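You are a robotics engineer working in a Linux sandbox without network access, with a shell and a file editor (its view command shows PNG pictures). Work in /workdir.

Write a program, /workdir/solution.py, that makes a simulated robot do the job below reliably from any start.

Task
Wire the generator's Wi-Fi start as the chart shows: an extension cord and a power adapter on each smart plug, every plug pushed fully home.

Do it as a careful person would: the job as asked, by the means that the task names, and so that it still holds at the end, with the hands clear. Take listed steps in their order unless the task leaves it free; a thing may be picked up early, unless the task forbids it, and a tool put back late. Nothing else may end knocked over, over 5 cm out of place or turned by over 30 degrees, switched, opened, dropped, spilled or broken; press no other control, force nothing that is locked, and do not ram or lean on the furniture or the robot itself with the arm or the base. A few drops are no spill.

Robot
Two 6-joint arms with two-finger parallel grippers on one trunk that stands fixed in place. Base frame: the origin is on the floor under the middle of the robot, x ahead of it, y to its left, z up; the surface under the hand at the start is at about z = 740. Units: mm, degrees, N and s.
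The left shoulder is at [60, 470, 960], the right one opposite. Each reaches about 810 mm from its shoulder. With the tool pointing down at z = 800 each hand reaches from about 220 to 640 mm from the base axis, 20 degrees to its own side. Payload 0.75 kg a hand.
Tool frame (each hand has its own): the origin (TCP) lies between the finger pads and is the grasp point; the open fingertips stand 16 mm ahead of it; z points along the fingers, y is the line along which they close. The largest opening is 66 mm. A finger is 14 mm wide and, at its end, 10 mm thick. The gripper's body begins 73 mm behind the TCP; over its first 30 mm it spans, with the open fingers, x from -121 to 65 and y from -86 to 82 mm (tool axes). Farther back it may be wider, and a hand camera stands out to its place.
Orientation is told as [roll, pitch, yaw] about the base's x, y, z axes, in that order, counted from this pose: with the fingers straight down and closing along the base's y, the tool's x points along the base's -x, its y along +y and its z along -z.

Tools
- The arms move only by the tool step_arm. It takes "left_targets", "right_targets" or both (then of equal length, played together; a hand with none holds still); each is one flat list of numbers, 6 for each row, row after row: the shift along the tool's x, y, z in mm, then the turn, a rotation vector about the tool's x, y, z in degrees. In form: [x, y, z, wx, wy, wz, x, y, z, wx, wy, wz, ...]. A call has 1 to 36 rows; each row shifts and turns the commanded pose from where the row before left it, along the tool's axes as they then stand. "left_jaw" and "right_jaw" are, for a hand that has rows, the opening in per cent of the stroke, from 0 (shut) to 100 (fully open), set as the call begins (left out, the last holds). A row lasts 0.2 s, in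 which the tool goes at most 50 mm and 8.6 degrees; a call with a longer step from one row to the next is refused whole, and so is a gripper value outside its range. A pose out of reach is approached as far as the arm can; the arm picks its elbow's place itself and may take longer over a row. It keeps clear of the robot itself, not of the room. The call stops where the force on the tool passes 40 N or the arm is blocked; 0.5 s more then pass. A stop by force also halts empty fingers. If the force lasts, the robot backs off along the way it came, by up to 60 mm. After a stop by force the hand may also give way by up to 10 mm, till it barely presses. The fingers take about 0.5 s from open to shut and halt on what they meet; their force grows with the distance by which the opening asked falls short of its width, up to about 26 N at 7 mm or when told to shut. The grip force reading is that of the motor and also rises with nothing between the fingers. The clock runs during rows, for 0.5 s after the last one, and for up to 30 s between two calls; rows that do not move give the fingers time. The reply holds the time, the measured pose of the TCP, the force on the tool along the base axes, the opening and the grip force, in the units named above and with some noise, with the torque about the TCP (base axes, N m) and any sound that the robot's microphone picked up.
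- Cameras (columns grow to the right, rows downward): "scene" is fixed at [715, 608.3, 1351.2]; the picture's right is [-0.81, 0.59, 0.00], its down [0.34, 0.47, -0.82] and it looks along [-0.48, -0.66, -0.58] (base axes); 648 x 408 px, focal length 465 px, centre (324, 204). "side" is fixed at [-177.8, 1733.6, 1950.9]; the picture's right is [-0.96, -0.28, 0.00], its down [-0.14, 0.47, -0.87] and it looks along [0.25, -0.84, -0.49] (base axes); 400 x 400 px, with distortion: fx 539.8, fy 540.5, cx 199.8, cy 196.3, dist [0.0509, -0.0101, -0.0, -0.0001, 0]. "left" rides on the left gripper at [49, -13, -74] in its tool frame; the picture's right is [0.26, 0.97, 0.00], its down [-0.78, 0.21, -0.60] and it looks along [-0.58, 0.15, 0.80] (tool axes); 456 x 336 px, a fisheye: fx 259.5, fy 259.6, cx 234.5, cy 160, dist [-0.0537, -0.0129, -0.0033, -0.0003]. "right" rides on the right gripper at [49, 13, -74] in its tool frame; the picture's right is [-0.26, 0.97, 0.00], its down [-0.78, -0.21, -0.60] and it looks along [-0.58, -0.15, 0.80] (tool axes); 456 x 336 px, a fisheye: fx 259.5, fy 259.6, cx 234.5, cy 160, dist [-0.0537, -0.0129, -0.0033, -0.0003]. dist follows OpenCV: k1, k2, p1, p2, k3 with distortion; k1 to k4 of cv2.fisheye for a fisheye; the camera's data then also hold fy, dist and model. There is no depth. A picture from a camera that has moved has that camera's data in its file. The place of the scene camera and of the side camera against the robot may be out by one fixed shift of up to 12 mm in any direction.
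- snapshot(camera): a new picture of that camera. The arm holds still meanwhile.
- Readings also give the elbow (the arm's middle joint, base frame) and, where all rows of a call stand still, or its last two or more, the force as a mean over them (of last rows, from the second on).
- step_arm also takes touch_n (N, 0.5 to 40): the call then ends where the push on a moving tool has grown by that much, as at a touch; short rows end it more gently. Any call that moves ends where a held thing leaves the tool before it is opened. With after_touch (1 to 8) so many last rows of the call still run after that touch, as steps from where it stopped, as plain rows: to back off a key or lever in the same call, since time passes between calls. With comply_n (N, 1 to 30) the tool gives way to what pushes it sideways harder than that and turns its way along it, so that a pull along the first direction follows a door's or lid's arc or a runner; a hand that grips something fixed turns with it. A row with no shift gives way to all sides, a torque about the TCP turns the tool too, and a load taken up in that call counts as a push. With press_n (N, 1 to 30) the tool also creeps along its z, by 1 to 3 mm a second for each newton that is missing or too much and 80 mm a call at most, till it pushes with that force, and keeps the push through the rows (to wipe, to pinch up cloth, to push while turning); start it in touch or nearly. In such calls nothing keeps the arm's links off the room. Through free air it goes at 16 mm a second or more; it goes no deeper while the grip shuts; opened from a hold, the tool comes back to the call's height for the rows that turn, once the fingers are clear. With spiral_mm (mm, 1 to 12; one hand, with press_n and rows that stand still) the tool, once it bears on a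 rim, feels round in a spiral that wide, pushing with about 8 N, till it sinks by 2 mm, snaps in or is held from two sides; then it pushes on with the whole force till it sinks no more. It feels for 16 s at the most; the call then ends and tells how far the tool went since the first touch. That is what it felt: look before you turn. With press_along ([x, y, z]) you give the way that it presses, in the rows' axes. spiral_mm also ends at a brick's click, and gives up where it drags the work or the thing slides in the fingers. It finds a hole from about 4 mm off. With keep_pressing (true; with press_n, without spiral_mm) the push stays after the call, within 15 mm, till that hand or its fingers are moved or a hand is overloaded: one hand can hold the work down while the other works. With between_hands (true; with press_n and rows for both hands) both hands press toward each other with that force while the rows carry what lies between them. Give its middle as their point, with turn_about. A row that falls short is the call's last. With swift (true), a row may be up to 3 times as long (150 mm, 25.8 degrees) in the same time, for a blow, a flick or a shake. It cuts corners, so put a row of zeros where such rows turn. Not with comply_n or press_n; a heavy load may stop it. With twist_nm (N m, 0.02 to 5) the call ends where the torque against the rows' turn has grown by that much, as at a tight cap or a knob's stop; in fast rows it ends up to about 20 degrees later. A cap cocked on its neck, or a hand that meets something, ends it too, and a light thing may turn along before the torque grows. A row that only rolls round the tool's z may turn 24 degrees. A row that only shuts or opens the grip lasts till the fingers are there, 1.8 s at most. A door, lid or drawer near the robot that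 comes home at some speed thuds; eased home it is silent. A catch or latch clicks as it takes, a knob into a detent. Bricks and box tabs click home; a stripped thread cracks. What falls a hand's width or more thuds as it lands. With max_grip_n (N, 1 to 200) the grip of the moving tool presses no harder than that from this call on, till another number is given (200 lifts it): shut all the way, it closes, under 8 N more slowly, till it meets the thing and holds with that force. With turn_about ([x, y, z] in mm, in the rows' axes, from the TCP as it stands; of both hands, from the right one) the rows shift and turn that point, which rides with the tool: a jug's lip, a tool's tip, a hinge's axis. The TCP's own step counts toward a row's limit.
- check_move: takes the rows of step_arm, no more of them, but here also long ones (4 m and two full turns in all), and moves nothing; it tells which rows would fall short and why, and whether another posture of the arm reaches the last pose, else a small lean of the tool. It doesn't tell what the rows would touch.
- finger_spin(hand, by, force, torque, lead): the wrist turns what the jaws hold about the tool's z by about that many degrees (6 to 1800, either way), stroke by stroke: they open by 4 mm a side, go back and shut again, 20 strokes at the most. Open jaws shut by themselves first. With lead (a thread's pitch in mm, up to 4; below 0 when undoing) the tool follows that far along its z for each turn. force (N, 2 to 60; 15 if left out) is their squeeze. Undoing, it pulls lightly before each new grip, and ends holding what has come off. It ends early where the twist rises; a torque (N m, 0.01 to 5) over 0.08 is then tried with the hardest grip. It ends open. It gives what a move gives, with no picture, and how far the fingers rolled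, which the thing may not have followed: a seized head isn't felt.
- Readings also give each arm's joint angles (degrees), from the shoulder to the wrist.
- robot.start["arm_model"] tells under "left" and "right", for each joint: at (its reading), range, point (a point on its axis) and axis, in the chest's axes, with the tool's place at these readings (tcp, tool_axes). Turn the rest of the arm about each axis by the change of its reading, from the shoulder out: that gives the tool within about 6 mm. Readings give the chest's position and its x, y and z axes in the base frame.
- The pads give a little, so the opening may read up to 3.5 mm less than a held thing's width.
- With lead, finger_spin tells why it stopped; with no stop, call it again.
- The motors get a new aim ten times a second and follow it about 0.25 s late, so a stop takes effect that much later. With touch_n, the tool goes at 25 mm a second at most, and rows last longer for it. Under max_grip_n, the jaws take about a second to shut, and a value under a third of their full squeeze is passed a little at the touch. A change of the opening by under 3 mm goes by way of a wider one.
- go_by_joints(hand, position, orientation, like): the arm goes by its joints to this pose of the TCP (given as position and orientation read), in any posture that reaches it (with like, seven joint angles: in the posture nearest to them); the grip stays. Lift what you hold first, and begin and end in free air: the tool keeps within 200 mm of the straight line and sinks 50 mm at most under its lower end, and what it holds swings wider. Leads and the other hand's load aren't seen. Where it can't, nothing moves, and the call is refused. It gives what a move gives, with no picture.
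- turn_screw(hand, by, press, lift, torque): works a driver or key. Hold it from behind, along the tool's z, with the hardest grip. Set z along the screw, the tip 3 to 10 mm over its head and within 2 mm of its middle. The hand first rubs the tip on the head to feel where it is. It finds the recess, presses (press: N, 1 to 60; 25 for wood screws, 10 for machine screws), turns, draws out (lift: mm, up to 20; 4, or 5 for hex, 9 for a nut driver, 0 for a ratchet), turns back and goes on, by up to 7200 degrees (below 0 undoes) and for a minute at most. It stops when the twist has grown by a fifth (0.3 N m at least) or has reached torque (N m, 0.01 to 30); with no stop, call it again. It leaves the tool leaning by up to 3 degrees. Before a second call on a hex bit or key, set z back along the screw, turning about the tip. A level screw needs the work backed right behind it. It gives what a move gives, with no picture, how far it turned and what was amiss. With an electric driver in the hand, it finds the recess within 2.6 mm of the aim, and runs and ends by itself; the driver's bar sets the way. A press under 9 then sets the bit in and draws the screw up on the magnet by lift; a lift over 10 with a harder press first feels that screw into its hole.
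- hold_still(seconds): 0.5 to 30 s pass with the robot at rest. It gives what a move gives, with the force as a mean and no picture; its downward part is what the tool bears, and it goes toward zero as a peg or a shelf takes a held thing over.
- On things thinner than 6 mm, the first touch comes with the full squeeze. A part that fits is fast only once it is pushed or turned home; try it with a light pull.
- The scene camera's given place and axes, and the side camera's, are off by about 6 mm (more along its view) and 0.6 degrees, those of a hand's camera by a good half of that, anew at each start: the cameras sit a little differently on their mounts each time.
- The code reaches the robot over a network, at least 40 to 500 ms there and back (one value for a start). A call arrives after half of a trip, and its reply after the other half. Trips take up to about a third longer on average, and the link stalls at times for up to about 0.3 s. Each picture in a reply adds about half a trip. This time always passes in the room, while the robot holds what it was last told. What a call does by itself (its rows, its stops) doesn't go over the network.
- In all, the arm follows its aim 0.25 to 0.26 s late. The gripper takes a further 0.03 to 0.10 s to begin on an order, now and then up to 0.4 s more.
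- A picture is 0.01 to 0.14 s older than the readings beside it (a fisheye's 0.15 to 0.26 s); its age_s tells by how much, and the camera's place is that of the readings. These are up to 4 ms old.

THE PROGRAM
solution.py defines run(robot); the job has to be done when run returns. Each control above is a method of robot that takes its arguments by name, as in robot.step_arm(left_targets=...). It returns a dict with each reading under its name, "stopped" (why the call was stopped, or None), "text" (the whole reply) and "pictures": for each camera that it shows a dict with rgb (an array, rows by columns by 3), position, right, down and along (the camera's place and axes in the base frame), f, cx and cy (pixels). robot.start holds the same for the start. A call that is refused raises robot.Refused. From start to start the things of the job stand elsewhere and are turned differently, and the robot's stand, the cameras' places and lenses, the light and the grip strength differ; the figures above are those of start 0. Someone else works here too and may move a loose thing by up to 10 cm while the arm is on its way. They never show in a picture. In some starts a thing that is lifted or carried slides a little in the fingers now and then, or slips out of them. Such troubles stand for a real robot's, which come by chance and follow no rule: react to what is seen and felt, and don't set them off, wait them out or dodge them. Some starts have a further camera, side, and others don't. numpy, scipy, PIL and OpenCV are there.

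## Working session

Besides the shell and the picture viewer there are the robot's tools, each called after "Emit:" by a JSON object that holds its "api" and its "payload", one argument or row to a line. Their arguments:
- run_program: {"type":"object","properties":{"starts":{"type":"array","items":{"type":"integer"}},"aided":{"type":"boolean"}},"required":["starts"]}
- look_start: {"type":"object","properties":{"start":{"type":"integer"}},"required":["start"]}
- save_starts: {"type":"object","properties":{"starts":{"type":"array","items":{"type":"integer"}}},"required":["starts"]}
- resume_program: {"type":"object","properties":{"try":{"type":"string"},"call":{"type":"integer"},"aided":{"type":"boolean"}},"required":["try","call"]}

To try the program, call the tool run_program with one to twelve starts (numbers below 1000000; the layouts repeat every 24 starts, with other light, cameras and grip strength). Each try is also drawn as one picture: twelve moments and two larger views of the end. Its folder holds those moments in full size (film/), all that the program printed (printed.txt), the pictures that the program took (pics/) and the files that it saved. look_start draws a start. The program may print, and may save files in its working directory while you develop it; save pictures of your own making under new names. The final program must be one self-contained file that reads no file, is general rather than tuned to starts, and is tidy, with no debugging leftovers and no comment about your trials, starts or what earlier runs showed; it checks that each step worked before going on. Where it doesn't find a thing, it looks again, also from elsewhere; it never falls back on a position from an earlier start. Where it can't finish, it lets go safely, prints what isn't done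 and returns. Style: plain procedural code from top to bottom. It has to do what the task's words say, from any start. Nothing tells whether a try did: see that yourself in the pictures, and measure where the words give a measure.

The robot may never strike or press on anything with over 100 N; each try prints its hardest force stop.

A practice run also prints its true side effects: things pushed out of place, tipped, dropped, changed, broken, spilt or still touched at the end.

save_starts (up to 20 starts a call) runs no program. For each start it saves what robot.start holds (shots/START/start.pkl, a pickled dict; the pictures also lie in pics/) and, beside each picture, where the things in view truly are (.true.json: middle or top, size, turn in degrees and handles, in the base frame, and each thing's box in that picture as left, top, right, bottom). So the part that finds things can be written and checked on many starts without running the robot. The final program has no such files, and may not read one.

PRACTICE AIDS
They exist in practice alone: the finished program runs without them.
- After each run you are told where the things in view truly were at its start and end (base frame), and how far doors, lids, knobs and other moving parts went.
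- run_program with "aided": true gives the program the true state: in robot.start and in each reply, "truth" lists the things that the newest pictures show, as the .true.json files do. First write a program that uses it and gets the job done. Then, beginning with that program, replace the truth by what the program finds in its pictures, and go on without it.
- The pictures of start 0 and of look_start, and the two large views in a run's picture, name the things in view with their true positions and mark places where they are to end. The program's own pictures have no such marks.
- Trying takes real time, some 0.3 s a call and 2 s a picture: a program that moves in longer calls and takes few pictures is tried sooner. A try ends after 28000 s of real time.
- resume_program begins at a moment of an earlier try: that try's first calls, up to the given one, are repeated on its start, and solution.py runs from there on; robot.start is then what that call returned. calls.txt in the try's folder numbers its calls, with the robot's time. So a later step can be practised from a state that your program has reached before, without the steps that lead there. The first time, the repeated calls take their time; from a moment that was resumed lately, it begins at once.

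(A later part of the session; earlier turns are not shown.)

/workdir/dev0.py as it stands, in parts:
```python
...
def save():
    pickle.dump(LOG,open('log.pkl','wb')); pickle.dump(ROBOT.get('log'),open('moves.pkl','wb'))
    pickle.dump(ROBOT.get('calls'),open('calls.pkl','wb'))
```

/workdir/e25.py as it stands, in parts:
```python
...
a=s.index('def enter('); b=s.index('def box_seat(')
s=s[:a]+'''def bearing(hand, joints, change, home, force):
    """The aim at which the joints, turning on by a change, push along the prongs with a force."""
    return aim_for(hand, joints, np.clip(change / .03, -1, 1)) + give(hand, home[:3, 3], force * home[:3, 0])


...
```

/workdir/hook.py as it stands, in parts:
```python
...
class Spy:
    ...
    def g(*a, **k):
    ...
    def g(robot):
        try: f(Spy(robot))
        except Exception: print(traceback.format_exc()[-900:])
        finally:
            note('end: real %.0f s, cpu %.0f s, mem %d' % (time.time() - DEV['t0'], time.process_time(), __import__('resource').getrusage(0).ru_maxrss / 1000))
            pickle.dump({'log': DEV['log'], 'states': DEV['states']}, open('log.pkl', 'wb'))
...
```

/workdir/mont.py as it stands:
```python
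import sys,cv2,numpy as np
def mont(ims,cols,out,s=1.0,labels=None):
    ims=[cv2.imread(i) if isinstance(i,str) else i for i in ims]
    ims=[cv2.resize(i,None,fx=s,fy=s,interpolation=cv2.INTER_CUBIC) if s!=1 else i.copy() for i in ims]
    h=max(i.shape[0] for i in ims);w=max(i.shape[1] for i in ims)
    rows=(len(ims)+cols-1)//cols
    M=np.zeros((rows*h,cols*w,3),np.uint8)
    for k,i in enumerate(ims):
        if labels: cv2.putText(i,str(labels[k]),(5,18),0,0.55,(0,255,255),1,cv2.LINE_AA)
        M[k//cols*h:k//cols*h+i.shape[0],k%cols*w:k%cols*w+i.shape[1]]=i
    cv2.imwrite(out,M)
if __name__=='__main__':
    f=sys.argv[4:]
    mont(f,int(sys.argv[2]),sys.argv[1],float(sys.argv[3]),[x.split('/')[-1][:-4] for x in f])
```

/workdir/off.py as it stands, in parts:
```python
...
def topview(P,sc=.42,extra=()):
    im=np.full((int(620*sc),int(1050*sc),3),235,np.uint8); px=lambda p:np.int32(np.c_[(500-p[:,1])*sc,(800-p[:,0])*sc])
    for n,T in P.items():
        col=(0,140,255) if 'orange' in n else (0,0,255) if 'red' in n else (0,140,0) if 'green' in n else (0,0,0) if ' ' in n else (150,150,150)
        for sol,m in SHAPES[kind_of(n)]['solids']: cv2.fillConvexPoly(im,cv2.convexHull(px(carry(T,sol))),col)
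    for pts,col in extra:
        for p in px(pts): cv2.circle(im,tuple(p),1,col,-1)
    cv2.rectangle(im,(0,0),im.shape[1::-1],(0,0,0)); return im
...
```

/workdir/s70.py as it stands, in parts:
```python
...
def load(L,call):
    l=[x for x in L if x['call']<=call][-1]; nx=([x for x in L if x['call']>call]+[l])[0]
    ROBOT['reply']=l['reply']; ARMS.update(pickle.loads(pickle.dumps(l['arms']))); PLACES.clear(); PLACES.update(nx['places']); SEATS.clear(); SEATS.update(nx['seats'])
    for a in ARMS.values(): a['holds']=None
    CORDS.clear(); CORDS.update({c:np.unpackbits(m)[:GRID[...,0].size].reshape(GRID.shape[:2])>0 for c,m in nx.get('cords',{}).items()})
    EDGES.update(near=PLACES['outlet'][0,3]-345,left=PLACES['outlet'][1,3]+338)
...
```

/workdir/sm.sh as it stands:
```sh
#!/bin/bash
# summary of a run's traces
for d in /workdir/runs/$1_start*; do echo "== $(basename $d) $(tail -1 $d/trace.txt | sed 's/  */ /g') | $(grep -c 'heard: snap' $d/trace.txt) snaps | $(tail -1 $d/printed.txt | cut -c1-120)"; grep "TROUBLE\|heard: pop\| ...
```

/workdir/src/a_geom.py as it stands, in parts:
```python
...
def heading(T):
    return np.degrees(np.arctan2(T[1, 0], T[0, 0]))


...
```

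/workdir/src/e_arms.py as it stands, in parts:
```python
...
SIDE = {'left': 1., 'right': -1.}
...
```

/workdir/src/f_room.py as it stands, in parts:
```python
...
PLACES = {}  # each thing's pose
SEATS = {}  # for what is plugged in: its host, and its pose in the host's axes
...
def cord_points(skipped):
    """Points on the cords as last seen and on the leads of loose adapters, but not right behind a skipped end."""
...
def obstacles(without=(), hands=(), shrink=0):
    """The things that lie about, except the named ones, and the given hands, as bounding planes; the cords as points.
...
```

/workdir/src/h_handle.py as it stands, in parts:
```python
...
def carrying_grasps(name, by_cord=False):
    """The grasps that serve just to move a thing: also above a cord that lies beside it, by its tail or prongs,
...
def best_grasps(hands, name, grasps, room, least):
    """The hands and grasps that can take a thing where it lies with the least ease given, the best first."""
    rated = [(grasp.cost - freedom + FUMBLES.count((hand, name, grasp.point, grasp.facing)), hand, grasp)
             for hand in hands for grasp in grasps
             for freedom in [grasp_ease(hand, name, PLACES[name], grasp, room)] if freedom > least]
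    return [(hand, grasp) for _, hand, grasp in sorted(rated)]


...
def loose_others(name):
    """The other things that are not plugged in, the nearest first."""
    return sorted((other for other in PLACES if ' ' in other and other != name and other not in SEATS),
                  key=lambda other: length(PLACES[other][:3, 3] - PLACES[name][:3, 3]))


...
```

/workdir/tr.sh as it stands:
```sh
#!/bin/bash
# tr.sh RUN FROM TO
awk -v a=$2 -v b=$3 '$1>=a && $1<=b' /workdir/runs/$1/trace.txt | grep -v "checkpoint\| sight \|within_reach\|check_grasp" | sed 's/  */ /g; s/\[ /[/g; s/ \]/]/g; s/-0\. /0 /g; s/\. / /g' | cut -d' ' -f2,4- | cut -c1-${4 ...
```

```bash
cd /workdir; cat off.py | head -80; cat s67.py lk.py; ./sm.sh 043 14
```

```text
import pickle,json,glob,time,sys,types
exec(''.join(open(f).read() for f in sorted(glob.glob(__import__('os').environ.get('SRC','/workdir/src')+'/*.py'))))
exec(open('/workdir/devviz.py').read())
from mont import mont
np.set_printoptions(precision=2, suppress=True, linewidth=170)
NAME={'short orange cord socket':'orange socket','short orange cord plug':'orange plug','short green cord socket':'green socket','short green cord plug':'green plug','power adapter':'adapter','barrel plug':'barrel','green taped smart plug':'green smart plug','red taped smart plug':'red smart plug'}
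def truth_pose(t):
    n=t['name']; c=np.array(t['centre'],float)
    if 'smart' in n: return pose(c,(0,0,t['yaw']-90))@pose((10.9,-5.1,0))
    d=10.5 if 'barrel' in n else 15.8 if 'adapter' in n else 25.8 if 'socket' in n else 18.2
    return pose(c,(0,0,t['yaw']+90))@pose((d,0,0))
def truths(s):
    TR={}
    for k in (s%24,s%24+24):
        for f in glob.glob(f'/workdir/shots/{k}/pics/*.true.json') if k==s or s>39 else []:
            for t in json.load(open(f))['things']: TR[t['name'],tuple(t['centre'])]=t
    return list(TR.values())
def fake(s):
    return begin(types.SimpleNamespace(start=pickle.load(open(f'/workdir/shots/{s}/start.pkl','rb'))))
def errors(s):
    out={}
    for n,W in PLACES.items():
        C=[truth_pose(t) for t in truths(s) if NAME.get(t['name'])==kind_of(n)]
        if C: T=min(C,key=lambda T:length(T[:3,3]-W[:3,3])); out[n]=np.r_[W[:3,3]-T[:3,3],wrap(heading(W)-heading(T))].round(1)
    return out
def layouts(): return {**pickle.load(open('/workdir/lay0.pkl','rb')),**pickle.load(open('/workdir/lay1.pkl','rb'))}
def topview(P,sc=.42,extra=()):
    im=np.full((int(620*sc),int(1050*sc),3),235,np.uint8); px=lambda p:np.int32(np.c_[(500-p[:,1])*sc,(800-p[:,0])*sc])
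    for n,T in P.items():
        col=(0,140,255) if 'orange' in n else (0,0,255) if 'red' in n else (0,140,0) if 'green' in n else (0,0,0) if ' ' in n else (150,150,150)
        for sol,m in SHAPES[kind_of(n)]['solids']: cv2.fillConvexPoly(im,cv2.convexHull(px(carry(T,sol))),col)
    for pts,col in extra:
        for p in px(pts): cv2.circle(im,tuple(p),1,col,-1)
    cv2.rectangle(im,(0,0),im.shape[1::-1],(0,0,0)); return im
def runlog(run):
    d=glob.glob('/workdir/runs/'+run)[0]; L=pickle.load(open(d+'/log.pkl','rb'))['log']
    F={h:sorted(glob.glob(f'{d}/pics/*_{h}.png'),key=lambda f:int(f.split('/')[-1].split('_')[0]))[L[0]['tag']!='begin' and glob.glob(f'{d}/pics/000_{h}.png')!=[]:] for h in SIDE}
    for l in L: l['file']=F[l['hand']].pop(0) if F[l['hand']] else None
    return L
def picture(l):
    p=json.load(open(l['file'][:-3]+'json')); p['rgb']=cv2.imread(l['file'])[...,::-1]; return p
def revisit(l,arms=True):
    ROBOT['reply']=l['reply']
    if arms:
        ARMS.update(pickle.loads(pickle.dumps(l['arms']))); PLACES.clear(); PLACES.update(l['places']); SEATS.clear(); SEATS.update(l['seats'])
        for a in ARMS.values(): a['hold']=a['hold'] and Grasp(*a['hold'])
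    return look(l['hand'],picture(l))
import sys,subprocess,cv2,numpy as np
out=[]
for run,calls in zip(sys.argv[1::2],sys.argv[2::2]):
    subprocess.run(['python3','show.py',run,calls,'1','(0,0,456,336)','nodots']); im=cv2.imread('v/a.png'); out.append(np.pad(im,((0,0),(0,1824-im.shape[1]),(0,0))))
cv2.imwrite('v/a.png',np.vstack(out))
import sys,pickle,glob
L=pickle.load(open(glob.glob('/workdir/runs/'+sys.argv[1])[0]+'/log.pkl','rb'))['log']
print([l['call'] for l in L if l['tag']=='look_at' and int(sys.argv[2])<=l['call']<=int(sys.argv[3]) and (len(sys.argv)<5 or l['hand'][0]==sys.argv[4])])
== 043_start168  822 1612 end: real 3004 s, cpu 166 s, mem 249 | 7 snaps | 
91 the STOP barrel is not seen in the fingers
410 the arm fell short
438 the red smart plug is not where it was
643 the green plug is not where it was
665 the green plug is not where it was
697 the green plug is not where it was
753 the green plug is nowhere to be seen
762 the green plug is not where it was
798 the green plug is not where it was
== 043_start178  821 2005 end: real 3592 s, cpu 542 s, mem 248 | 6 snaps | 
394 TEXT ['heard: thud']
439 the red smart plug is not where it was
493 the green plug is nowhere to be seen
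563 the green plug is nowhere to be seen
616 the green plug is nowhere to be seen
669 the green plug is nowhere to be seen
722 the green plug is nowhere to be seen
775 the green plug is nowhere to be seen
== 043_start184  636 1466 end: real 2943 s, cpu 164 s, mem 251 | 8 snaps | Everything is plugged in.
225 stopped in row 1 (left hand): the force on the tool passed its limit at 40 N
== 043_start186  419 878 end: real 1999 s, cpu 80 s, mem 250 | 8 snaps | Everything is plugged in.
== 043_start187  472 929 end: real 2075 s, cpu 82 s, mem 249 | 8 snaps | Everything is plugged in.
== 043_start190  425 787 end: real 1920 s, cpu 78 s, mem 253 | 8 snaps | Everything is plugged in.
== 043_start192  822 1794 end: real 3076 s, cpu 227 s, mem 248 | 7 snaps | 
579 the green plug is nowhere to be seen
626 the green plug is nowhere to be seen
626 the green plug is out of reach
675 the green plug is nowhere to be seen
722 the green plug is nowhere to be seen
722 the green plug is out of reach
771 the green plug is nowhere to be seen
818 the green plug is nowhere to be seen
== 043_start202  659 1424 end: real 2964 s, cpu 241 s, mem 251 | 8 snaps | Everything is plugged in.
479 the green plug is nowhere to be seen
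== 043_start208  821 1712 end: real 3711 s, cpu 311 s, mem 251 | 7 snaps | 
290 TEXT ['heard: pop']
314 the arm fell short
323 the STOP adapter is not seen at the red smart plug
325 the STOP adapter is not seen in the fingers
394 stopped in row 2 (left hand): the arm was blocked (arm near the other arm); 
405 stopped in row 3 (left hand): the arm was blocked (arm near the other arm); 
416 stopped in row 3 (left hand): the arm was blocked (arm near the other arm); 
427 stopped in row 3 (left hand): the arm was blocked (arm near the other arm); 
464 stopped in row 1 (left hand): the force on the tool passed its limit at 40 N
485 the red smart plug is not where it was
613 the green plug is out of reach
621 the green plug is out of reach
629 the green plug is out of reach
634 the START barrel has come out of the relay
```

```bash
cd /workdir; ls shots/0 shots/0/pics; python3 -c "
from PIL import Image
ims=[Image.open(f'shots/{s}/pics/000_scene.png') for s in (0,10,16)]
W=Image.new('RGB',(648*2,408*2))
for k,im in enumerate(ims): W.paste(im,((k%2)*648,(k//2)*408))
W.save('v/a.png')
"
```

```text
shots/0:
pics
start.pkl

shots/0/pics:
000_left.json
000_left.png
000_left.true.json
000_right.json
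000_right.png
000_right.true.json
000_scene.json
000_scene.png
000_scene.true.json
000_side.json
000_side.png
000_side.true.json
```

View /workdir/v/a.png

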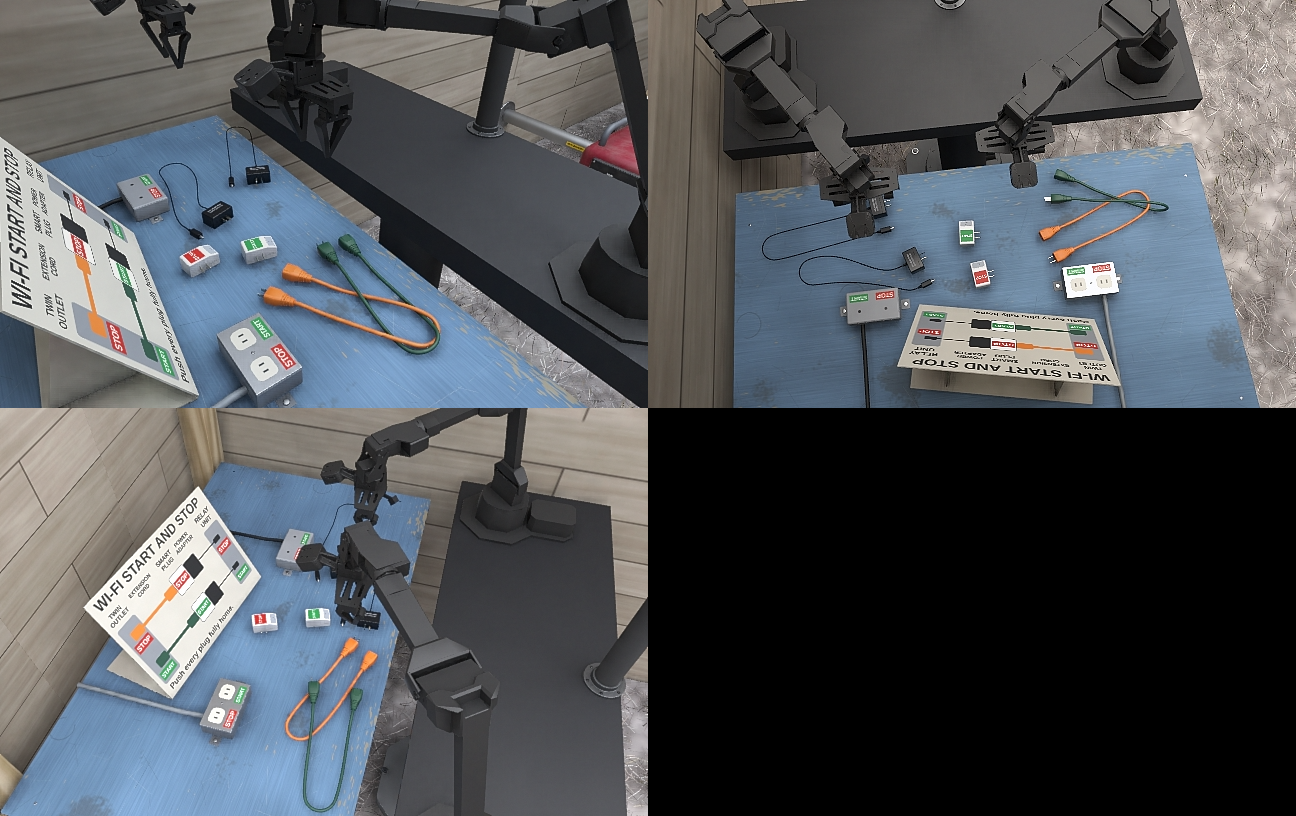

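```bash
cd /workdir; ./tr.sh 043_start208 280 330 170
```

```text
280 pair [0.89, 0.72, 0.95, 0.86] dX [-2.3 -1.1 0.2 0.2 -1 0.4] slip [-0.1 0 -0.1 0.1 0.4 0.] [0 0 0 0 0.1 -0.]
280 pair [0.89, 0.72, 0.95, 0.86] dX [-2.3 -1.1 0.1 0.2 -0.9 0.4] slip [-0.1 0 -0.1 0.1 0.3 0.] [0 0 0 0 0.1 -0.]
280 pair [0.89, 0.72, 0.95, 0.86] dX [-2.3 -1.1 0.1 0.2 -0.9 0.4] slip [-0.1 0 -0.1 0.1 0.3 0.] [0 0 0 0 0.1 -0.]
280 pair [0.89, 0.72, 0.95, 0.86] dX [-2.3 -1.1 0 0.2 -0.9 0.4] slip [0 0 -0.1 0.1 0.3 0.] [0 0 0 0 0.1 -0.]
280 pair [0.89, 0.72, 0.95, 0.87] dX [-2.3 -1.1 0.1 0.2 -0.9 0.4] slip [-0.1 0 -0.1 0.1 0.3 0.] [0 0 0 0 0.1 -0.]
280 pair [0.89, 0.72, 0.95, 0.86] dX [-2.3 -1.1 0.2 0.2 -0.9 0.3] slip [-0.1 0 -0.1 0.1 0.4 0.] [0 0 0 0 0.1 -0.]
280 pair [0.89, 0.72, 0.95, 0.87] dX [-2.3 -1.1 0.1 0.2 -0.9 0.4] slip [-0.1 0 -0.1 0.1 0.4 0.] [0 0 0 0 0.1 -0.]
280 tips [-23.9 -10.1 -4.9] ang [0.1 1.4 -2.1]
280 enter right red smart plug [-37 0 0.]/0 [-14 -6 -4.]/179
281 run_up miss [-16.9 10.1 -5.7 -0.6 -0.4 1.6]
283 pair [0.89, 0.71, 0.95, 0.87] dX [0.2 0.2 0.1 0 -0.4 0.1] slip [-0.1 0 0 -0.1 0.3 -0.1] [0 0 0 0 -0.1 0.]
283 tips [-20.8 -10.9 -5.2] ang [0.4 0.8 -1.7]
284 run_up miss [-11.8 11.2 -6.1 -1 -0.3 1.4]
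286 pair [0.88, 0.69, 0.95, 0.88] dX [-0.3 0 0.7 0.1 -0.2 -0.2] slip [-0.1 0 -0.1 0 0.5 -0.] [0 0 0 -0.1 0.1 -0.]
286 tips [-14.8 -12.3 -2.6] ang [-0.1 0.5 -1.7]
287 run_up miss [-8.2 8.2 -5.4 -0.5 -0.4 0.6]
289 pair [0.87, 0.67, 0.95, 0.86] dX [0 0.2 0.3 -0.2 -0.3 0.1] slip [-0.1 0 0 0 0.3 -0.] [0 0 0 -0.1 0 0.]
289 tips [-11.6 -8.8 -0.7] ang [0.1 0.6 -0.9]
290 TEXT ['heard: pop']
290 run_up miss [4.9 -6.1 4.5 0.7 0.5 -1.]
292 pair [0.75, 0.62, 0.95, 0.86] dX [0.6 0.3 0.3 -0.8 0 0.4] slip [-0.4 -0.3 -0.2 0.2 0.1 -0.7] [0 0 0.1 -0.1 -0.1 -0.]
292 tips [-0.3 10.9 0.1] ang [0.8 -0.2 0.4]
293 run_up miss [5.2 -4.8 3.9 0.5 0 -0.9]
295 pair [0.72, 0.65, 0.93, 0.88] dX [0 0.5 0.3 -0.2 -0.1 0.2] slip [0 -0.1 -0.2 0.1 0.1 -0.] [0 0 0 0 0 -0.]
295 tips [-0.2 9.3 1.1] ang [0.1 0.4 0.4]
296 run_up miss [3.5 -4.6 1.6 0.5 0.2 -0.9]
298 pair [0.71, 0.62, 0.95, 0.92] dX [0.1 0.1 0 -0.1 0.1 0.1] slip [-0.1 0 0 0 0.2 -0.2] [0 0 0 -0.1 0 0.]
298 tips [-0.3 7.1 1.5] ang [0 -0.2 0.6]
299 run_up miss [3.3 -3.8 2.4 0.7 0.1 -0.6]
301 pair [0.74, 0.64, 0.95, 0.93] dX [-0.1 0.1 0.2 0.1 -0.1 0.] slip [0.1 0 0 -0.1 -0.4 0.1] [0 0 0 0 0 0.]
301 tips [-0.2 7.1 0.5] ang [0.2 0.2 0.6]
302 run_up miss [2.2 -4.7 2.8 0.8 -0.5 -0.6]
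304 pair [0.78, 0.62, 0.93, 0.92] dX [-0.2 -0.1 -0.4 0.1 0.1 -0.1] slip [0.1 0.1 0.1 0.3 -0.2 0.1] [0 0 0 0 0 -0.]
304 tips [-0.2 7 -0.7] ang [0.2 0.5 0.8]
307 pair [0.78, 0.64, 0.93, 0.88] dX [-0.1 0.3 0.2 -0.2 0.1 0.3] slip [-0.1 -0.1 0 0 -0.1 -0.3] [0 0 0 -0.2 0 0.]
307 tips [-0.2 7.2 -0.7] ang [0.5 0.5 0.2]
307 slide right [548 12 807.]/92 .
310 pair [0.76, 0.58, 0.93, 0.81] dX [0.6 1.1 0.1 -0.1 -0.1 0.3] slip [-0.3 -0.2 -0.4 0.2 0.1 -0.5] [0 0 0 0.1 0.1 -0.]
310 tips [-0.1 7.1 -3.5] ang [0.9 1.4 0.]
310 slide right [551 17 805.]/93 .
313 pair [0.71, 0.57, 0.95, 0.21] dX [0.8 -0.1 2.9 0.1 0.7 -0.2] slip [-0.3 -0.1 -3.3 -0.2 -1.3 0.2] [0 0 -0.1 0 0.1 0.]
313 tips [1.9 6.8 -2.2] ang [0.5 1.1 0.7]
313 slide right [555 22 804.]/93 .
314 TEXT ['right hand out of reach, approached as far as the arm can: row 2 (row 2: joint 2 at its end (1 is at the shoulder); short by 3.0 mm and 0.0 degrees)']
314 TROUBLE the arm fell short
316 fit m0.62 sh0.76 d [-0.3 0 -1.8 -0.6 0 -0.2]
316 fit m0.62 sh0.76 d [-0.3 0 -1.7 -0.3 -0.3 -0.2]
316 pads [-14.4 0 4.1] lean 35
317 fit m0.94 sh0.85 d [0 0.1 0.1 0.2 -0.2 0.]
317 fit m0.94 sh0.85 d [0 0.1 0.1 0.2 -0.1 0.]
317 pads [-20.4 4.8 -2.6] lean -35
320 pair [0.54, 0.63, 0.94, 0.04] dX [-2.2 -1.2 1.3 -0.5 0.7 -0.2] slip [0.5 0.2 -2.9 0.4 -1.6 0.5] [0 0 0 0 0 0.]
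320 pair [0.43, 0.17, 0.95, 0.75] dX [7.3 -0.6 -0.2 0 -0.4 -0.1] slip [0.4 0.3 -2.9 0.8 -1 0.5] [0 0 -0.1 -0.1 0.2 0.]
320 pair [0.55, 0.62, 0.94, 0.03] dX [-2.1 -1 1.3 -0.2 0.7 0.] slip [0.5 0.2 -2.9 0.6 -1.6 0.5] [0 0 0 0 0 0.]
320 pair [0.52, 0.64, 0.94, 0.05] dX [-2.2 -1.1 1.3 -0.5 0.6 -0.1] slip [0.5 0.2 -2.8 0.6 -1.5 0.5] [0 0 0 0 -0.1 0.]
320 pair [0.54, 0.63, 0.94, 0.04] dX [-2.2 -1.2 1.4 -0.5 0.7 -0.2] slip [0.5 0.2 -2.9 0.4 -1.6 0.5] [0 0 0 0 0 0.]
320 pair [0.54, 0.63, 0.94, 0.04] dX [-2.2 -1.2 1.4 -0.5 0.7 -0.2] slip [0.5 0.2 -2.9 0.4 -1.7 0.5] [0 0 0 0 0 0.]
320 pair [0.54, 0.63, 0.94, 0.05] dX [-2.2 -1.2 1.4 -0.5 0.7 -0.2] slip [0.5 0.2 -2.9 0.4 -1.6 0.5] [0 0 0 0 0 0.]
320 tips [-4.9 6.3 -7.9] ang [1.4 -0.8 0.3]
320 enter right red smart plug [-37 0 0.]/0 [-23 -5 -8.]/179
321 run_up miss [10.4 -6.2 4 0.5 1.6 0.3]
323 pair [0.0, 0.38, 0.94, 0.6] dX [-1.8 -0.2 1.9 0 0.4 -0.3] slip [0.3 -0.6 0.2 0.4 0.1 -0.] [0 0 0.2 -0.1 -0.1 -0.]
323 TROUBLE the STOP adapter is not seen at the red smart plug
325 fit m0.34 sh0.73 d [-1 -2.2 2.1 0.1 -0.2 -0.8]
325 fit m0.28 sh0.76 d [-0.6 -0.3 0.1 0.2 0 -0.5]
325 TROUBLE the STOP adapter is not seen in the fingers
325 recover
327 lay_down right
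327 put_down right [446 -222 755.]/112
330 let_go right
```

```bash
cd /workdir; ./tr.sh 043_start208 100 280 170 | grep -v "^[0-9]* \(fit\|pair\|run_up\|tips\|pads\|l p\|r p\|opening\|before\|checkpoint\|slide\|park\|push\|enter\)" ; ls runs/043_start208/film; cat show.py
```

```text
101 stand_by [468 -60 760.]/-70
102 pick left green smart plug 180
102 find left green smart plug
102 glance left green smart plug [472.5 -62.2 755.5] 0 200
102 glance left green smart plug [472.5 -62.2 755.5] -50 270
104 take left green smart plug G((-18.5, 5.1) f180 s0 t35) True
114 meeting green smart plug [-37 0 0.]/0
114 meet [448 -62 793.]/-66 [487 -137 795.]/114
117 insert right green smart plug [-37 0 0.]/0
142 TEXT ['heard: snap']
143 let_go right
146 lay_down left
146 put_down left [447 -42 756.]/114
148 let_go left
150 join green socket 0 green smart plug [0 0 0.]/180
150 find left green socket
150 glance left green socket [320.5 131.3 750.5] 0 200
152 rearrange left green socket 0
152 tow green socket 0
152 fetch green socket  0 left
152 take left green socket G((-14, 0) f0 s0 t0) False
159 put_down left [302 114 750.]/-88
161 let_go left
163 find left green socket
163 glance left green socket [300.5 126.6 751.2] 0 200
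166 pick right green smart plug
166 find right green smart plug
166 glance right green smart plug [452.2 -59 756.6] 0 200
168 take right green smart plug G((-18.5, 5.1) f0 s0 t35) True
176 stand_by [299 131 759.]/-89
177 pick left green socket 0
177 find left green socket
177 glance left green socket [299.2 124.6 750.5] 0 200
179 take left green socket G((-14, 0) f0 s0 t35) True
189 meeting green socket [0 0 0.]/180
189 meet [302 93 798.]/-90 [297 12 795.]/90
192 insert right green socket [0 0 0.]/180
213 TEXT ['heard: snap']
214 let_go left
216 glance left green plug [422.7 103.4 751.2]
219 lay_down right
219 put_down right [447 16 756.]/75
222 let_go right
224 join red smart plug 180 STOP adapter [-37 0 0.]/0
225 find left red smart plug
225 glance left red smart plug [598.4 -11 755.5] 0 200
225 glance left red smart plug [598.4 -11 755.5] -50 270
227 rearrange left red smart plug 180
227 tow red smart plug 0
227 fetch red smart plug  0 left
228 find right red smart plug
228 glance right red smart plug [599.2 -10.7 755.5] 0 200
228 glance right red smart plug [599.2 -10.7 755.5] -50 270
230 take right red smart plug G((-18.5, 22) f90 s12 t-35) False
239 put_down right [569 45 756.]/128
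241 let_go right
244 find left red smart plug
244 glance left red smart plug [579.5 30.1 756.5] 0 200
244 glance left red smart plug [579.5 30.1 756.5] -50 270
247 pick right STOP adapter
247 find right STOP adapter
247 glance right STOP adapter [452.8 -238.3 755.] 0 200
249 take right STOP adapter G((-18, 0) f0 s0 t35) True
259 stand_by [578 37 760.]/-50
260 pick left red smart plug 180
260 find left red smart plug
260 glance left red smart plug [583.2 36.6 755.5] 0 200
260 glance left red smart plug [583.2 36.6 755.5] -50 270
262 take left red smart plug G((-18.5, 5.1) f180 s0 t35) True
272 meeting red smart plug [-37 0 0.]/0
272 meet [522 16 814.]/-90 [527 -66 815.]/91
275 insert right red smart plug [-37 0 0.]/0
00_0s.png
01_59s.png
02_99s.png
03_163s.png
04_256s.png
05_403s.png
06_567s.png
07_782s.png
08_965s.png
09_1198s.png
10_1399s.png
11_1712s.png
import sys,pickle,glob,cv2,numpy as np
from mont import mont
# show.py RUN calls|tags [scale] [cols] [crop x0 y0 x1 y1]
d=glob.glob('/workdir/runs/'+sys.argv[1])[0]; L=pickle.load(open(d+'/log.pkl','rb'))['log']
sel=eval(sys.argv[2]); s=float(sys.argv[3]) if len(sys.argv)>3 else 1.
box=eval(sys.argv[4]) if len(sys.argv)>4 else (0,0,456,336); dots=len(sys.argv)<6
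ims=[];lab=[]
F={h:sorted(glob.glob(f'{d}/pics/*_{h}.png'),key=lambda f:int(f.split('/')[-1].split('_')[0]))[L[0]['tag']!='begin' and glob.glob(f'{d}/pics/000_{h}.png')!=[]:] for h in ('left','right')}
for l in L:
    f=[F[l['hand']].pop(0)] if F[l['hand']] else []
    if l['call'] in sel or l['tag'] in sel:
        if not f: continue
        im=(255*(cv2.imread(f[0])/255)**.8).astype('uint8'); im=cv2.resize(im,None,fx=s,fy=s,interpolation=cv2.INTER_CUBIC)
        for P,good in l['dots']*dots:
            for p,g in zip(P,good): cv2.circle(im,tuple(np.round(((p+.5)*s-.5)*16).astype(int)),10 if s<2 else 14,(0,255,255) if g else (255,0,255),-1,cv2.LINE_AA,4)
        x0,y0,x1,y1=[int(v*s) for v in box]; ims.append(im[y0:y1,x0:x1].copy()); lab.append(f"{l['call']} {l['hand'][0]} {l['tag']}")
mont(ims,min(len(ims),int(1850/ims[0].shape[1])),'/workdir/v/a.png',1,lab)
```

```bash
cd /workdir; python3 -c "
from PIL import Image
import glob
F=sorted(glob.glob('runs/043_start208/film/*.png'))
ims=[Image.open(f) for f in F[5:11]]
print(ims[0].size)
w,h=ims[0].size
W=Image.new('RGB',(w*3,h*2))
for k,im in enumerate(ims): W.paste(im,((k%3)*w,(k//3)*h))
W.thumbnail((1900,1400)); W.save('v/b.png')
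"; python3 s67.py 043_start208 '[245,248,261,283]' 043_start208 '[289,292,295,298]'
```

```text
(640, 400)
```

View /workdir/v/b.png

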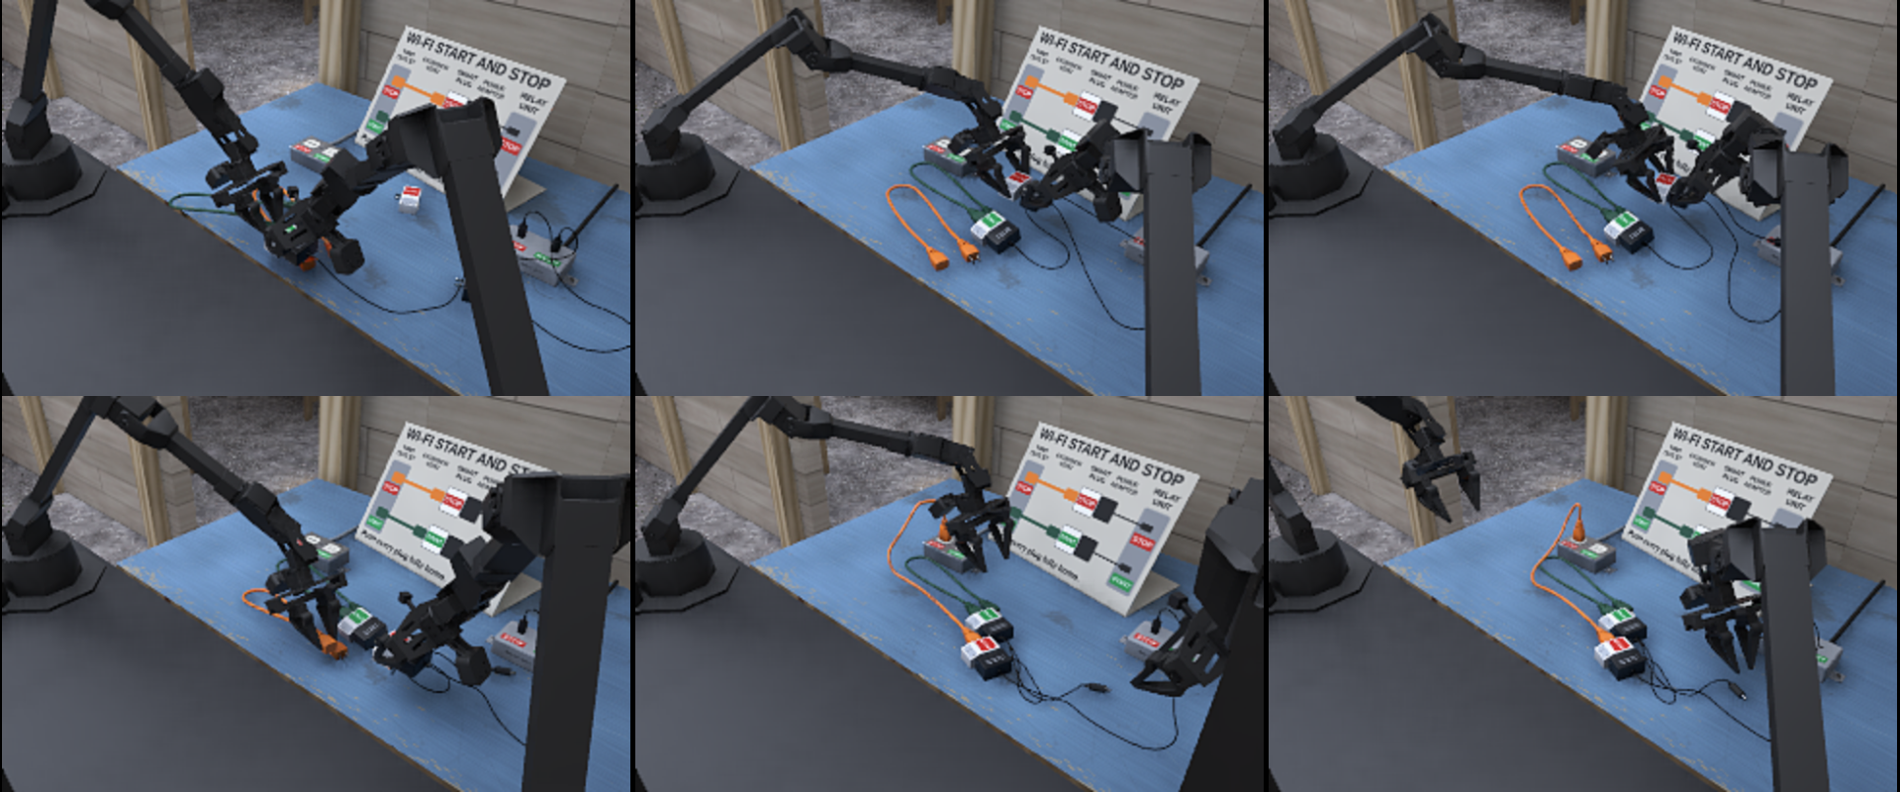

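View /workdir/v/a.png

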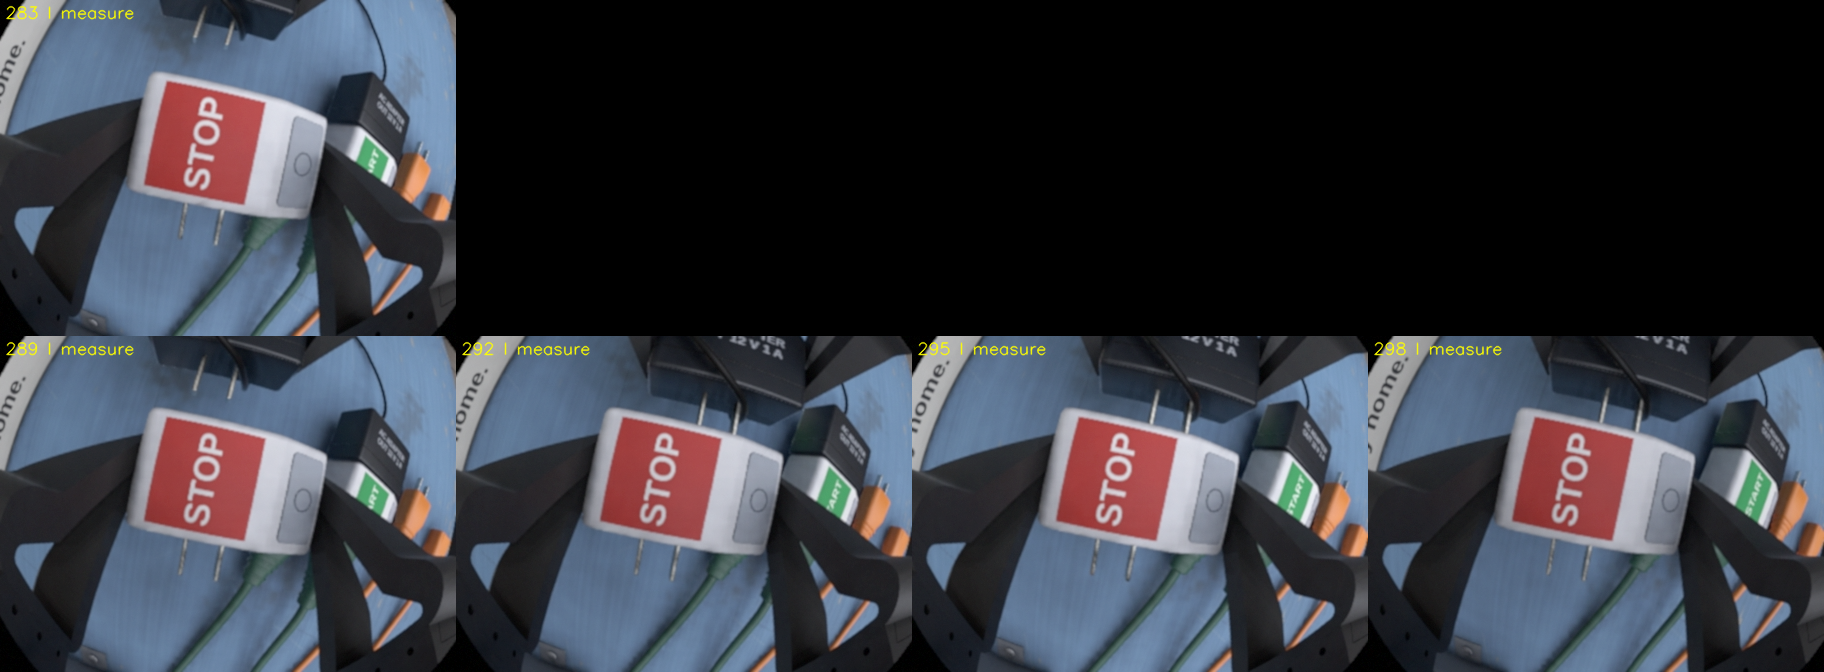

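```bash
cd /workdir; cat s70.py; cat ed.py; ./tr.sh 043_start208 560 640 170 | grep -v "^[0-9]* \(fit\|pair\|run_up\|tips\|pads\|l p\|r p\|opening\|before\|checkpoint\|slide\|park\|push\|enter\)"
```

```text
exec(open('off.py').read())
import re,os
fake(0); out=[]
def load(L,call):
    l=[x for x in L if x['call']<=call][-1]; nx=([x for x in L if x['call']>call]+[l])[0]
    ROBOT['reply']=l['reply']; ARMS.update(pickle.loads(pickle.dumps(l['arms']))); PLACES.clear(); PLACES.update(nx['places']); SEATS.clear(); SEATS.update(nx['seats'])
    for a in ARMS.values(): a['holds']=None
    CORDS.clear(); CORDS.update({c:np.unpackbits(m)[:GRID[...,0].size].reshape(GRID.shape[:2])>0 for c,m in nx.get('cords',{}).items()})
    EDGES.update(near=PLACES['outlet'][0,3]-345,left=PLACES['outlet'][1,3]+338)
if __name__=='__main__':
  for d in sorted(glob.glob('runs/03[678]_*')+glob.glob('runs/04[123]_*')):
    if not os.path.exists(d+'/log.pkl'): continue
    L=pickle.load(open(d+'/log.pkl','rb'))['log']; tr=open(d+'/trace.txt').read().split('\n'); s=int(d.split('start')[1])
    for i,t in enumerate(tr):
        m=re.match(r'\s*(\d+)\s+\d+\s+rearrange left ((green|orange) (plug|socket))',t)
        if not m: continue
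        call,name=int(m[1]),m[2]; load(L,call); T=PLACES[name]
        what=next((re.search(r'take (\w)\w+ (.*?) G\(\((-?[\d.]+)',u) for u in tr[i:] if ' take ' in u),None)
        nxt=next((u for u in tr[i+1:] if re.search(r'rearrange left %s|take left %s .* True|TROUBLE'%(name,name),u)),'')
        res='again' if 'rearrange' in nxt else 'ok' if 'take' in nxt else 'TROUBLE'
        room=obstacles([name]); empty=(room[0][-3:],KDTree(np.zeros((1,3))))
        G=lambda sw,tilt:Grasp((-14,0),26.6,0,sw,tilt,2.,0,50)
        def first(room,least): return next((sw for sw in sorted(range(-40,41,4),key=abs) if any(grasp_ease('left',name,T,G(sw,t),room)>least for t in (35,32,39,43,29.5))),None)
        out.append((d,call,name,res))
        print('%2d %s %3d %-13s at %4d,%4d/%4d z%d up%.1f | swing needed %5s tight %5s empty %5s | %s -> %s'%(s%24,d[5:].replace('_start',' ').ljust(7),call,name,*T[:2,3],heading(T),T[2,3],abs(T[2,2]),first(room,.15),first(obstacles([name],shrink=8),0),first(empty,.15),what and ' '.join(what.groups()),res),flush=True)
def edit(name,*pairs):
    p='/workdir/'+name if '.' in name else __import__('glob').glob(f'/workdir/src/{name}_*.py')[0]; s=open(p).read()
    for a,b in zip(pairs[::2],pairs[1::2]):
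        assert s.count(a)==1,(p,s.count(a),a); s=s.replace(a,b)
    open(p,'w').write(s)
560 take left orange plug G((-14, 0) f0 s0 t35) True
569 insert left outlet [0 31 0.]/180
602 TEXT ['heard: snap']
603 let_go left
605 plug_into_box green plug outlet START
605 uncover left green plug
605 find left red smart plug
605 glance left red smart plug [323.8 -125.5 755.5] 0 200
607 find left green plug
607 glance left green plug [482.5 30.4 750.5] 0 200
609 fetch red smart plug  8 left
609 pick left green plug
609 find left green plug
609 glance left green plug [486.5 41.8 750.5] 0 200
611 glance left green plug [486.5 41.8 750.5] -50 270
613 rearrange left green plug 0
613 tow green plug 0
613 fetch green smart plug  0
613 fetch green plug  0 left
613 make_way green plug 0
613 fetch green smart plug  0
613 tow green plug 8
613 fetch green smart plug  8
613 fetch green plug  8 left
613 make_way green plug 8
613 fetch green smart plug  8
613 hand_over left green plug
613 fetch green plug  0 left True
613 bring_closer left green plug 0
613 fetch green plug  8 left
613 make_room green plug
613 fetch green smart plug  8
613 fetch red smart plug  8
613 TROUBLE the green plug is out of reach
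613 recover
615 plug_into_box green plug outlet START
615 uncover left green plug
615 find left red smart plug
615 glance left red smart plug [368.5 -30.5 755.5] 0 200
617 find left green plug
617 glance left green plug [486 42.1 750.5] 0 200
619 fetch red smart plug  8 left
619 pick left green plug
619 find left green plug
619 glance left green plug [486.7 41.5 750.5] 0 200
621 rearrange left green plug 0
621 tow green plug 0
621 fetch green smart plug  0
621 fetch green plug  0 left
621 make_way green plug 0
621 fetch green smart plug  0
621 tow green plug 8
621 fetch green smart plug  8
621 fetch green plug  8 left
621 make_way green plug 8
621 fetch green smart plug  8
621 hand_over left green plug
621 fetch green plug  0 left True
621 bring_closer left green plug 0
621 fetch green plug  8 left
621 make_room green plug
621 fetch green smart plug  8
621 fetch red smart plug  8
621 TROUBLE the green plug is out of reach
621 recover
623 plug_into_box green plug outlet START
623 uncover left green plug
623 find left red smart plug
623 glance left red smart plug [369.2 -30.9 755.5] 0 200
625 find left green plug
625 glance left green plug [486.9 41.6 750.5] 0 200
627 fetch red smart plug  8 left
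627 pick left green plug
627 find left green plug
627 glance left green plug [487 41.9 750.5] 0 200
629 rearrange left green plug 0
629 tow green plug 0
629 fetch green smart plug  0
629 fetch green plug  0 left
629 make_way green plug 0
629 fetch green smart plug  0
629 tow green plug 8
629 fetch green smart plug  8
629 fetch green plug  8 left
629 make_way green plug 8
629 fetch green smart plug  8
629 hand_over left green plug
629 fetch green plug  0 left True
629 bring_closer left green plug 0
629 fetch green plug  8 left
629 make_room green plug
629 fetch green smart plug  8
629 fetch red smart plug  8
629 TROUBLE the green plug is out of reach
629 recover
631 check_plug START barrel
634 TROUBLE the START barrel has come out of the relay
634 recover
635 let_go right
638 check_plug STOP barrel
```

```bash
cd /workdir; cat > s71.py <<'E'
__name__='x'; exec(open('s70.py').read())
run,call,name=sys.argv[1],int(sys.argv[2]),sys.argv[3]
L=pickle.load(open(glob.glob('runs/'+run)[0]+'/log.pkl','rb'))['log']; load(L,call)
for n,T in PLACES.items(): print(n,T[:3,3].round(),round(heading(T)),round(T[2,2],1),n in SEATS)
cv2.imwrite('v/b.png',topview(PLACES,1.2,[(cord_points([]),(200,0,0))]))
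for sh in (0,8):
  room=obstacles([name],shrink=sh)
  print(sh,[(h,g.point,g.facing,g.swing,g.tilt) for h,g in best_grasps(SIDE,name,carrying_grasps(name),room,0)[:12]])
  print(' cord',[(h,g.point,g.facing,g.swing,g.tilt) for h,g in best_grasps(SIDE,name,carrying_grasps(name,True),room,0)[:12]])
  for o in loose_others(name): print(' ',o,[(h,g.point,g.facing,g.swing,g.tilt) for h,g in best_grasps(SIDE,o,carrying_grasps(o),obstacles([o],shrink=sh),0)[:5]])
E
python3 s71.py 043_start208 620 'green plug'; python3 s67.py 043_start208 '[608,618,620,626]'
```

```text
chart [693.  42. 740.] -10 1.0 False
green smart plug [450.  22. 770.] 75 1.0 False
red smart plug [377. -14. 755.] 69 1.0 False
green socket [450.  22. 770.] -105 1.0 True
green plug [483.  29. 751.] -107 1.0 False
orange plug [606. 278. 778.] 180 0.0 True
orange socket [377. -14. 755.] -111 1.0 True
START adapter [440. -14. 768.] 75 1.0 True
STOP adapter [364. -49. 756.] 69 1.0 True
START barrel [ 603. -307.  777.] -135 0.0 True
STOP barrel [ 604. -245.  777.] 165 0.0 True
outlet [606. 247. 778.] 0 1.0 False
relay [ 604. -276.  777.] 0 1.0 False
0 [('left', (-40, 0), 180, 0, -43), ('left', (-40, 0), 180, -12, -35), ('left', (-40, 0), 180, -12, -43)]
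 cord [('left', (-70, 0), 180, 0, -24), ('left', (-70, 0), 180, 0, -12), ('left', (-95, 0), 180, 0, -12), ('left', (-95, 0), 180, 0, -24), ('left', (-120, 0), 180, 0, -12), ('left', (-120, 0), 180, 0, 0), ('left', (-95, 0), 180, 0, 0), ('left', (-70, 0), 180, 12, -12), ('left', (-70, 0), 180, 0, 0), ('left', (-70, 0), 0, 12, 24), ('left', (-70, 0), 180, 12, -24), ('left', (-95, 0), 180, 12, -12)]
  green smart plug []
  red smart plug []
8 [('left', (-40, 0), 180, 0, -43), ('left', (-40, 0), 180, -12, -35), ('left', (-40, 0), 180, -12, -43)]
 cord [('left', (-70, 0), 180, 0, -24), ('left', (-70, 0), 180, 0, -12), ('left', (-95, 0), 180, 0, -12), ('left', (-95, 0), 180, 0, -24), ('left', (-120, 0), 180, 0, -12), ('left', (-120, 0), 180, 0, 0), ('left', (-95, 0), 180, 0, 0), ('left', (-70, 0), 180, 12, -12), ('left', (-70, 0), 180, 0, 0), ('left', (-95, 0), 180, 12, -12), ('left', (-70, 0), 0, 12, 24), ('left', (-70, 0), 180, 12, -24)]
  green smart plug []
  red smart plug []Traceback (most recent call last):
  File "/workdir/show.py", line 17, in <module>
    mont(ims,min(len(ims),int(1850/ims[0].shape[1])),'/workdir/v/a.png',1,lab)
                                   ~~~^^^
IndexError: list index out of range
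```

```bash
cd /workdir; python3 lk.py 043_start208 215 640; python3 s67.py 043_start208 "$(python3 lk.py 043_start208 605 630 | python3 -c 'print(eval(input())[:4])')"
```

```text
[218, 227, 230, 246, 249, 262, 341, 344, 363, 440, 443, 456, 476, 479, 491, 494, 505, 547, 560, 607, 609, 611, 613, 617, 619, 621, 625, 627, 629]
```

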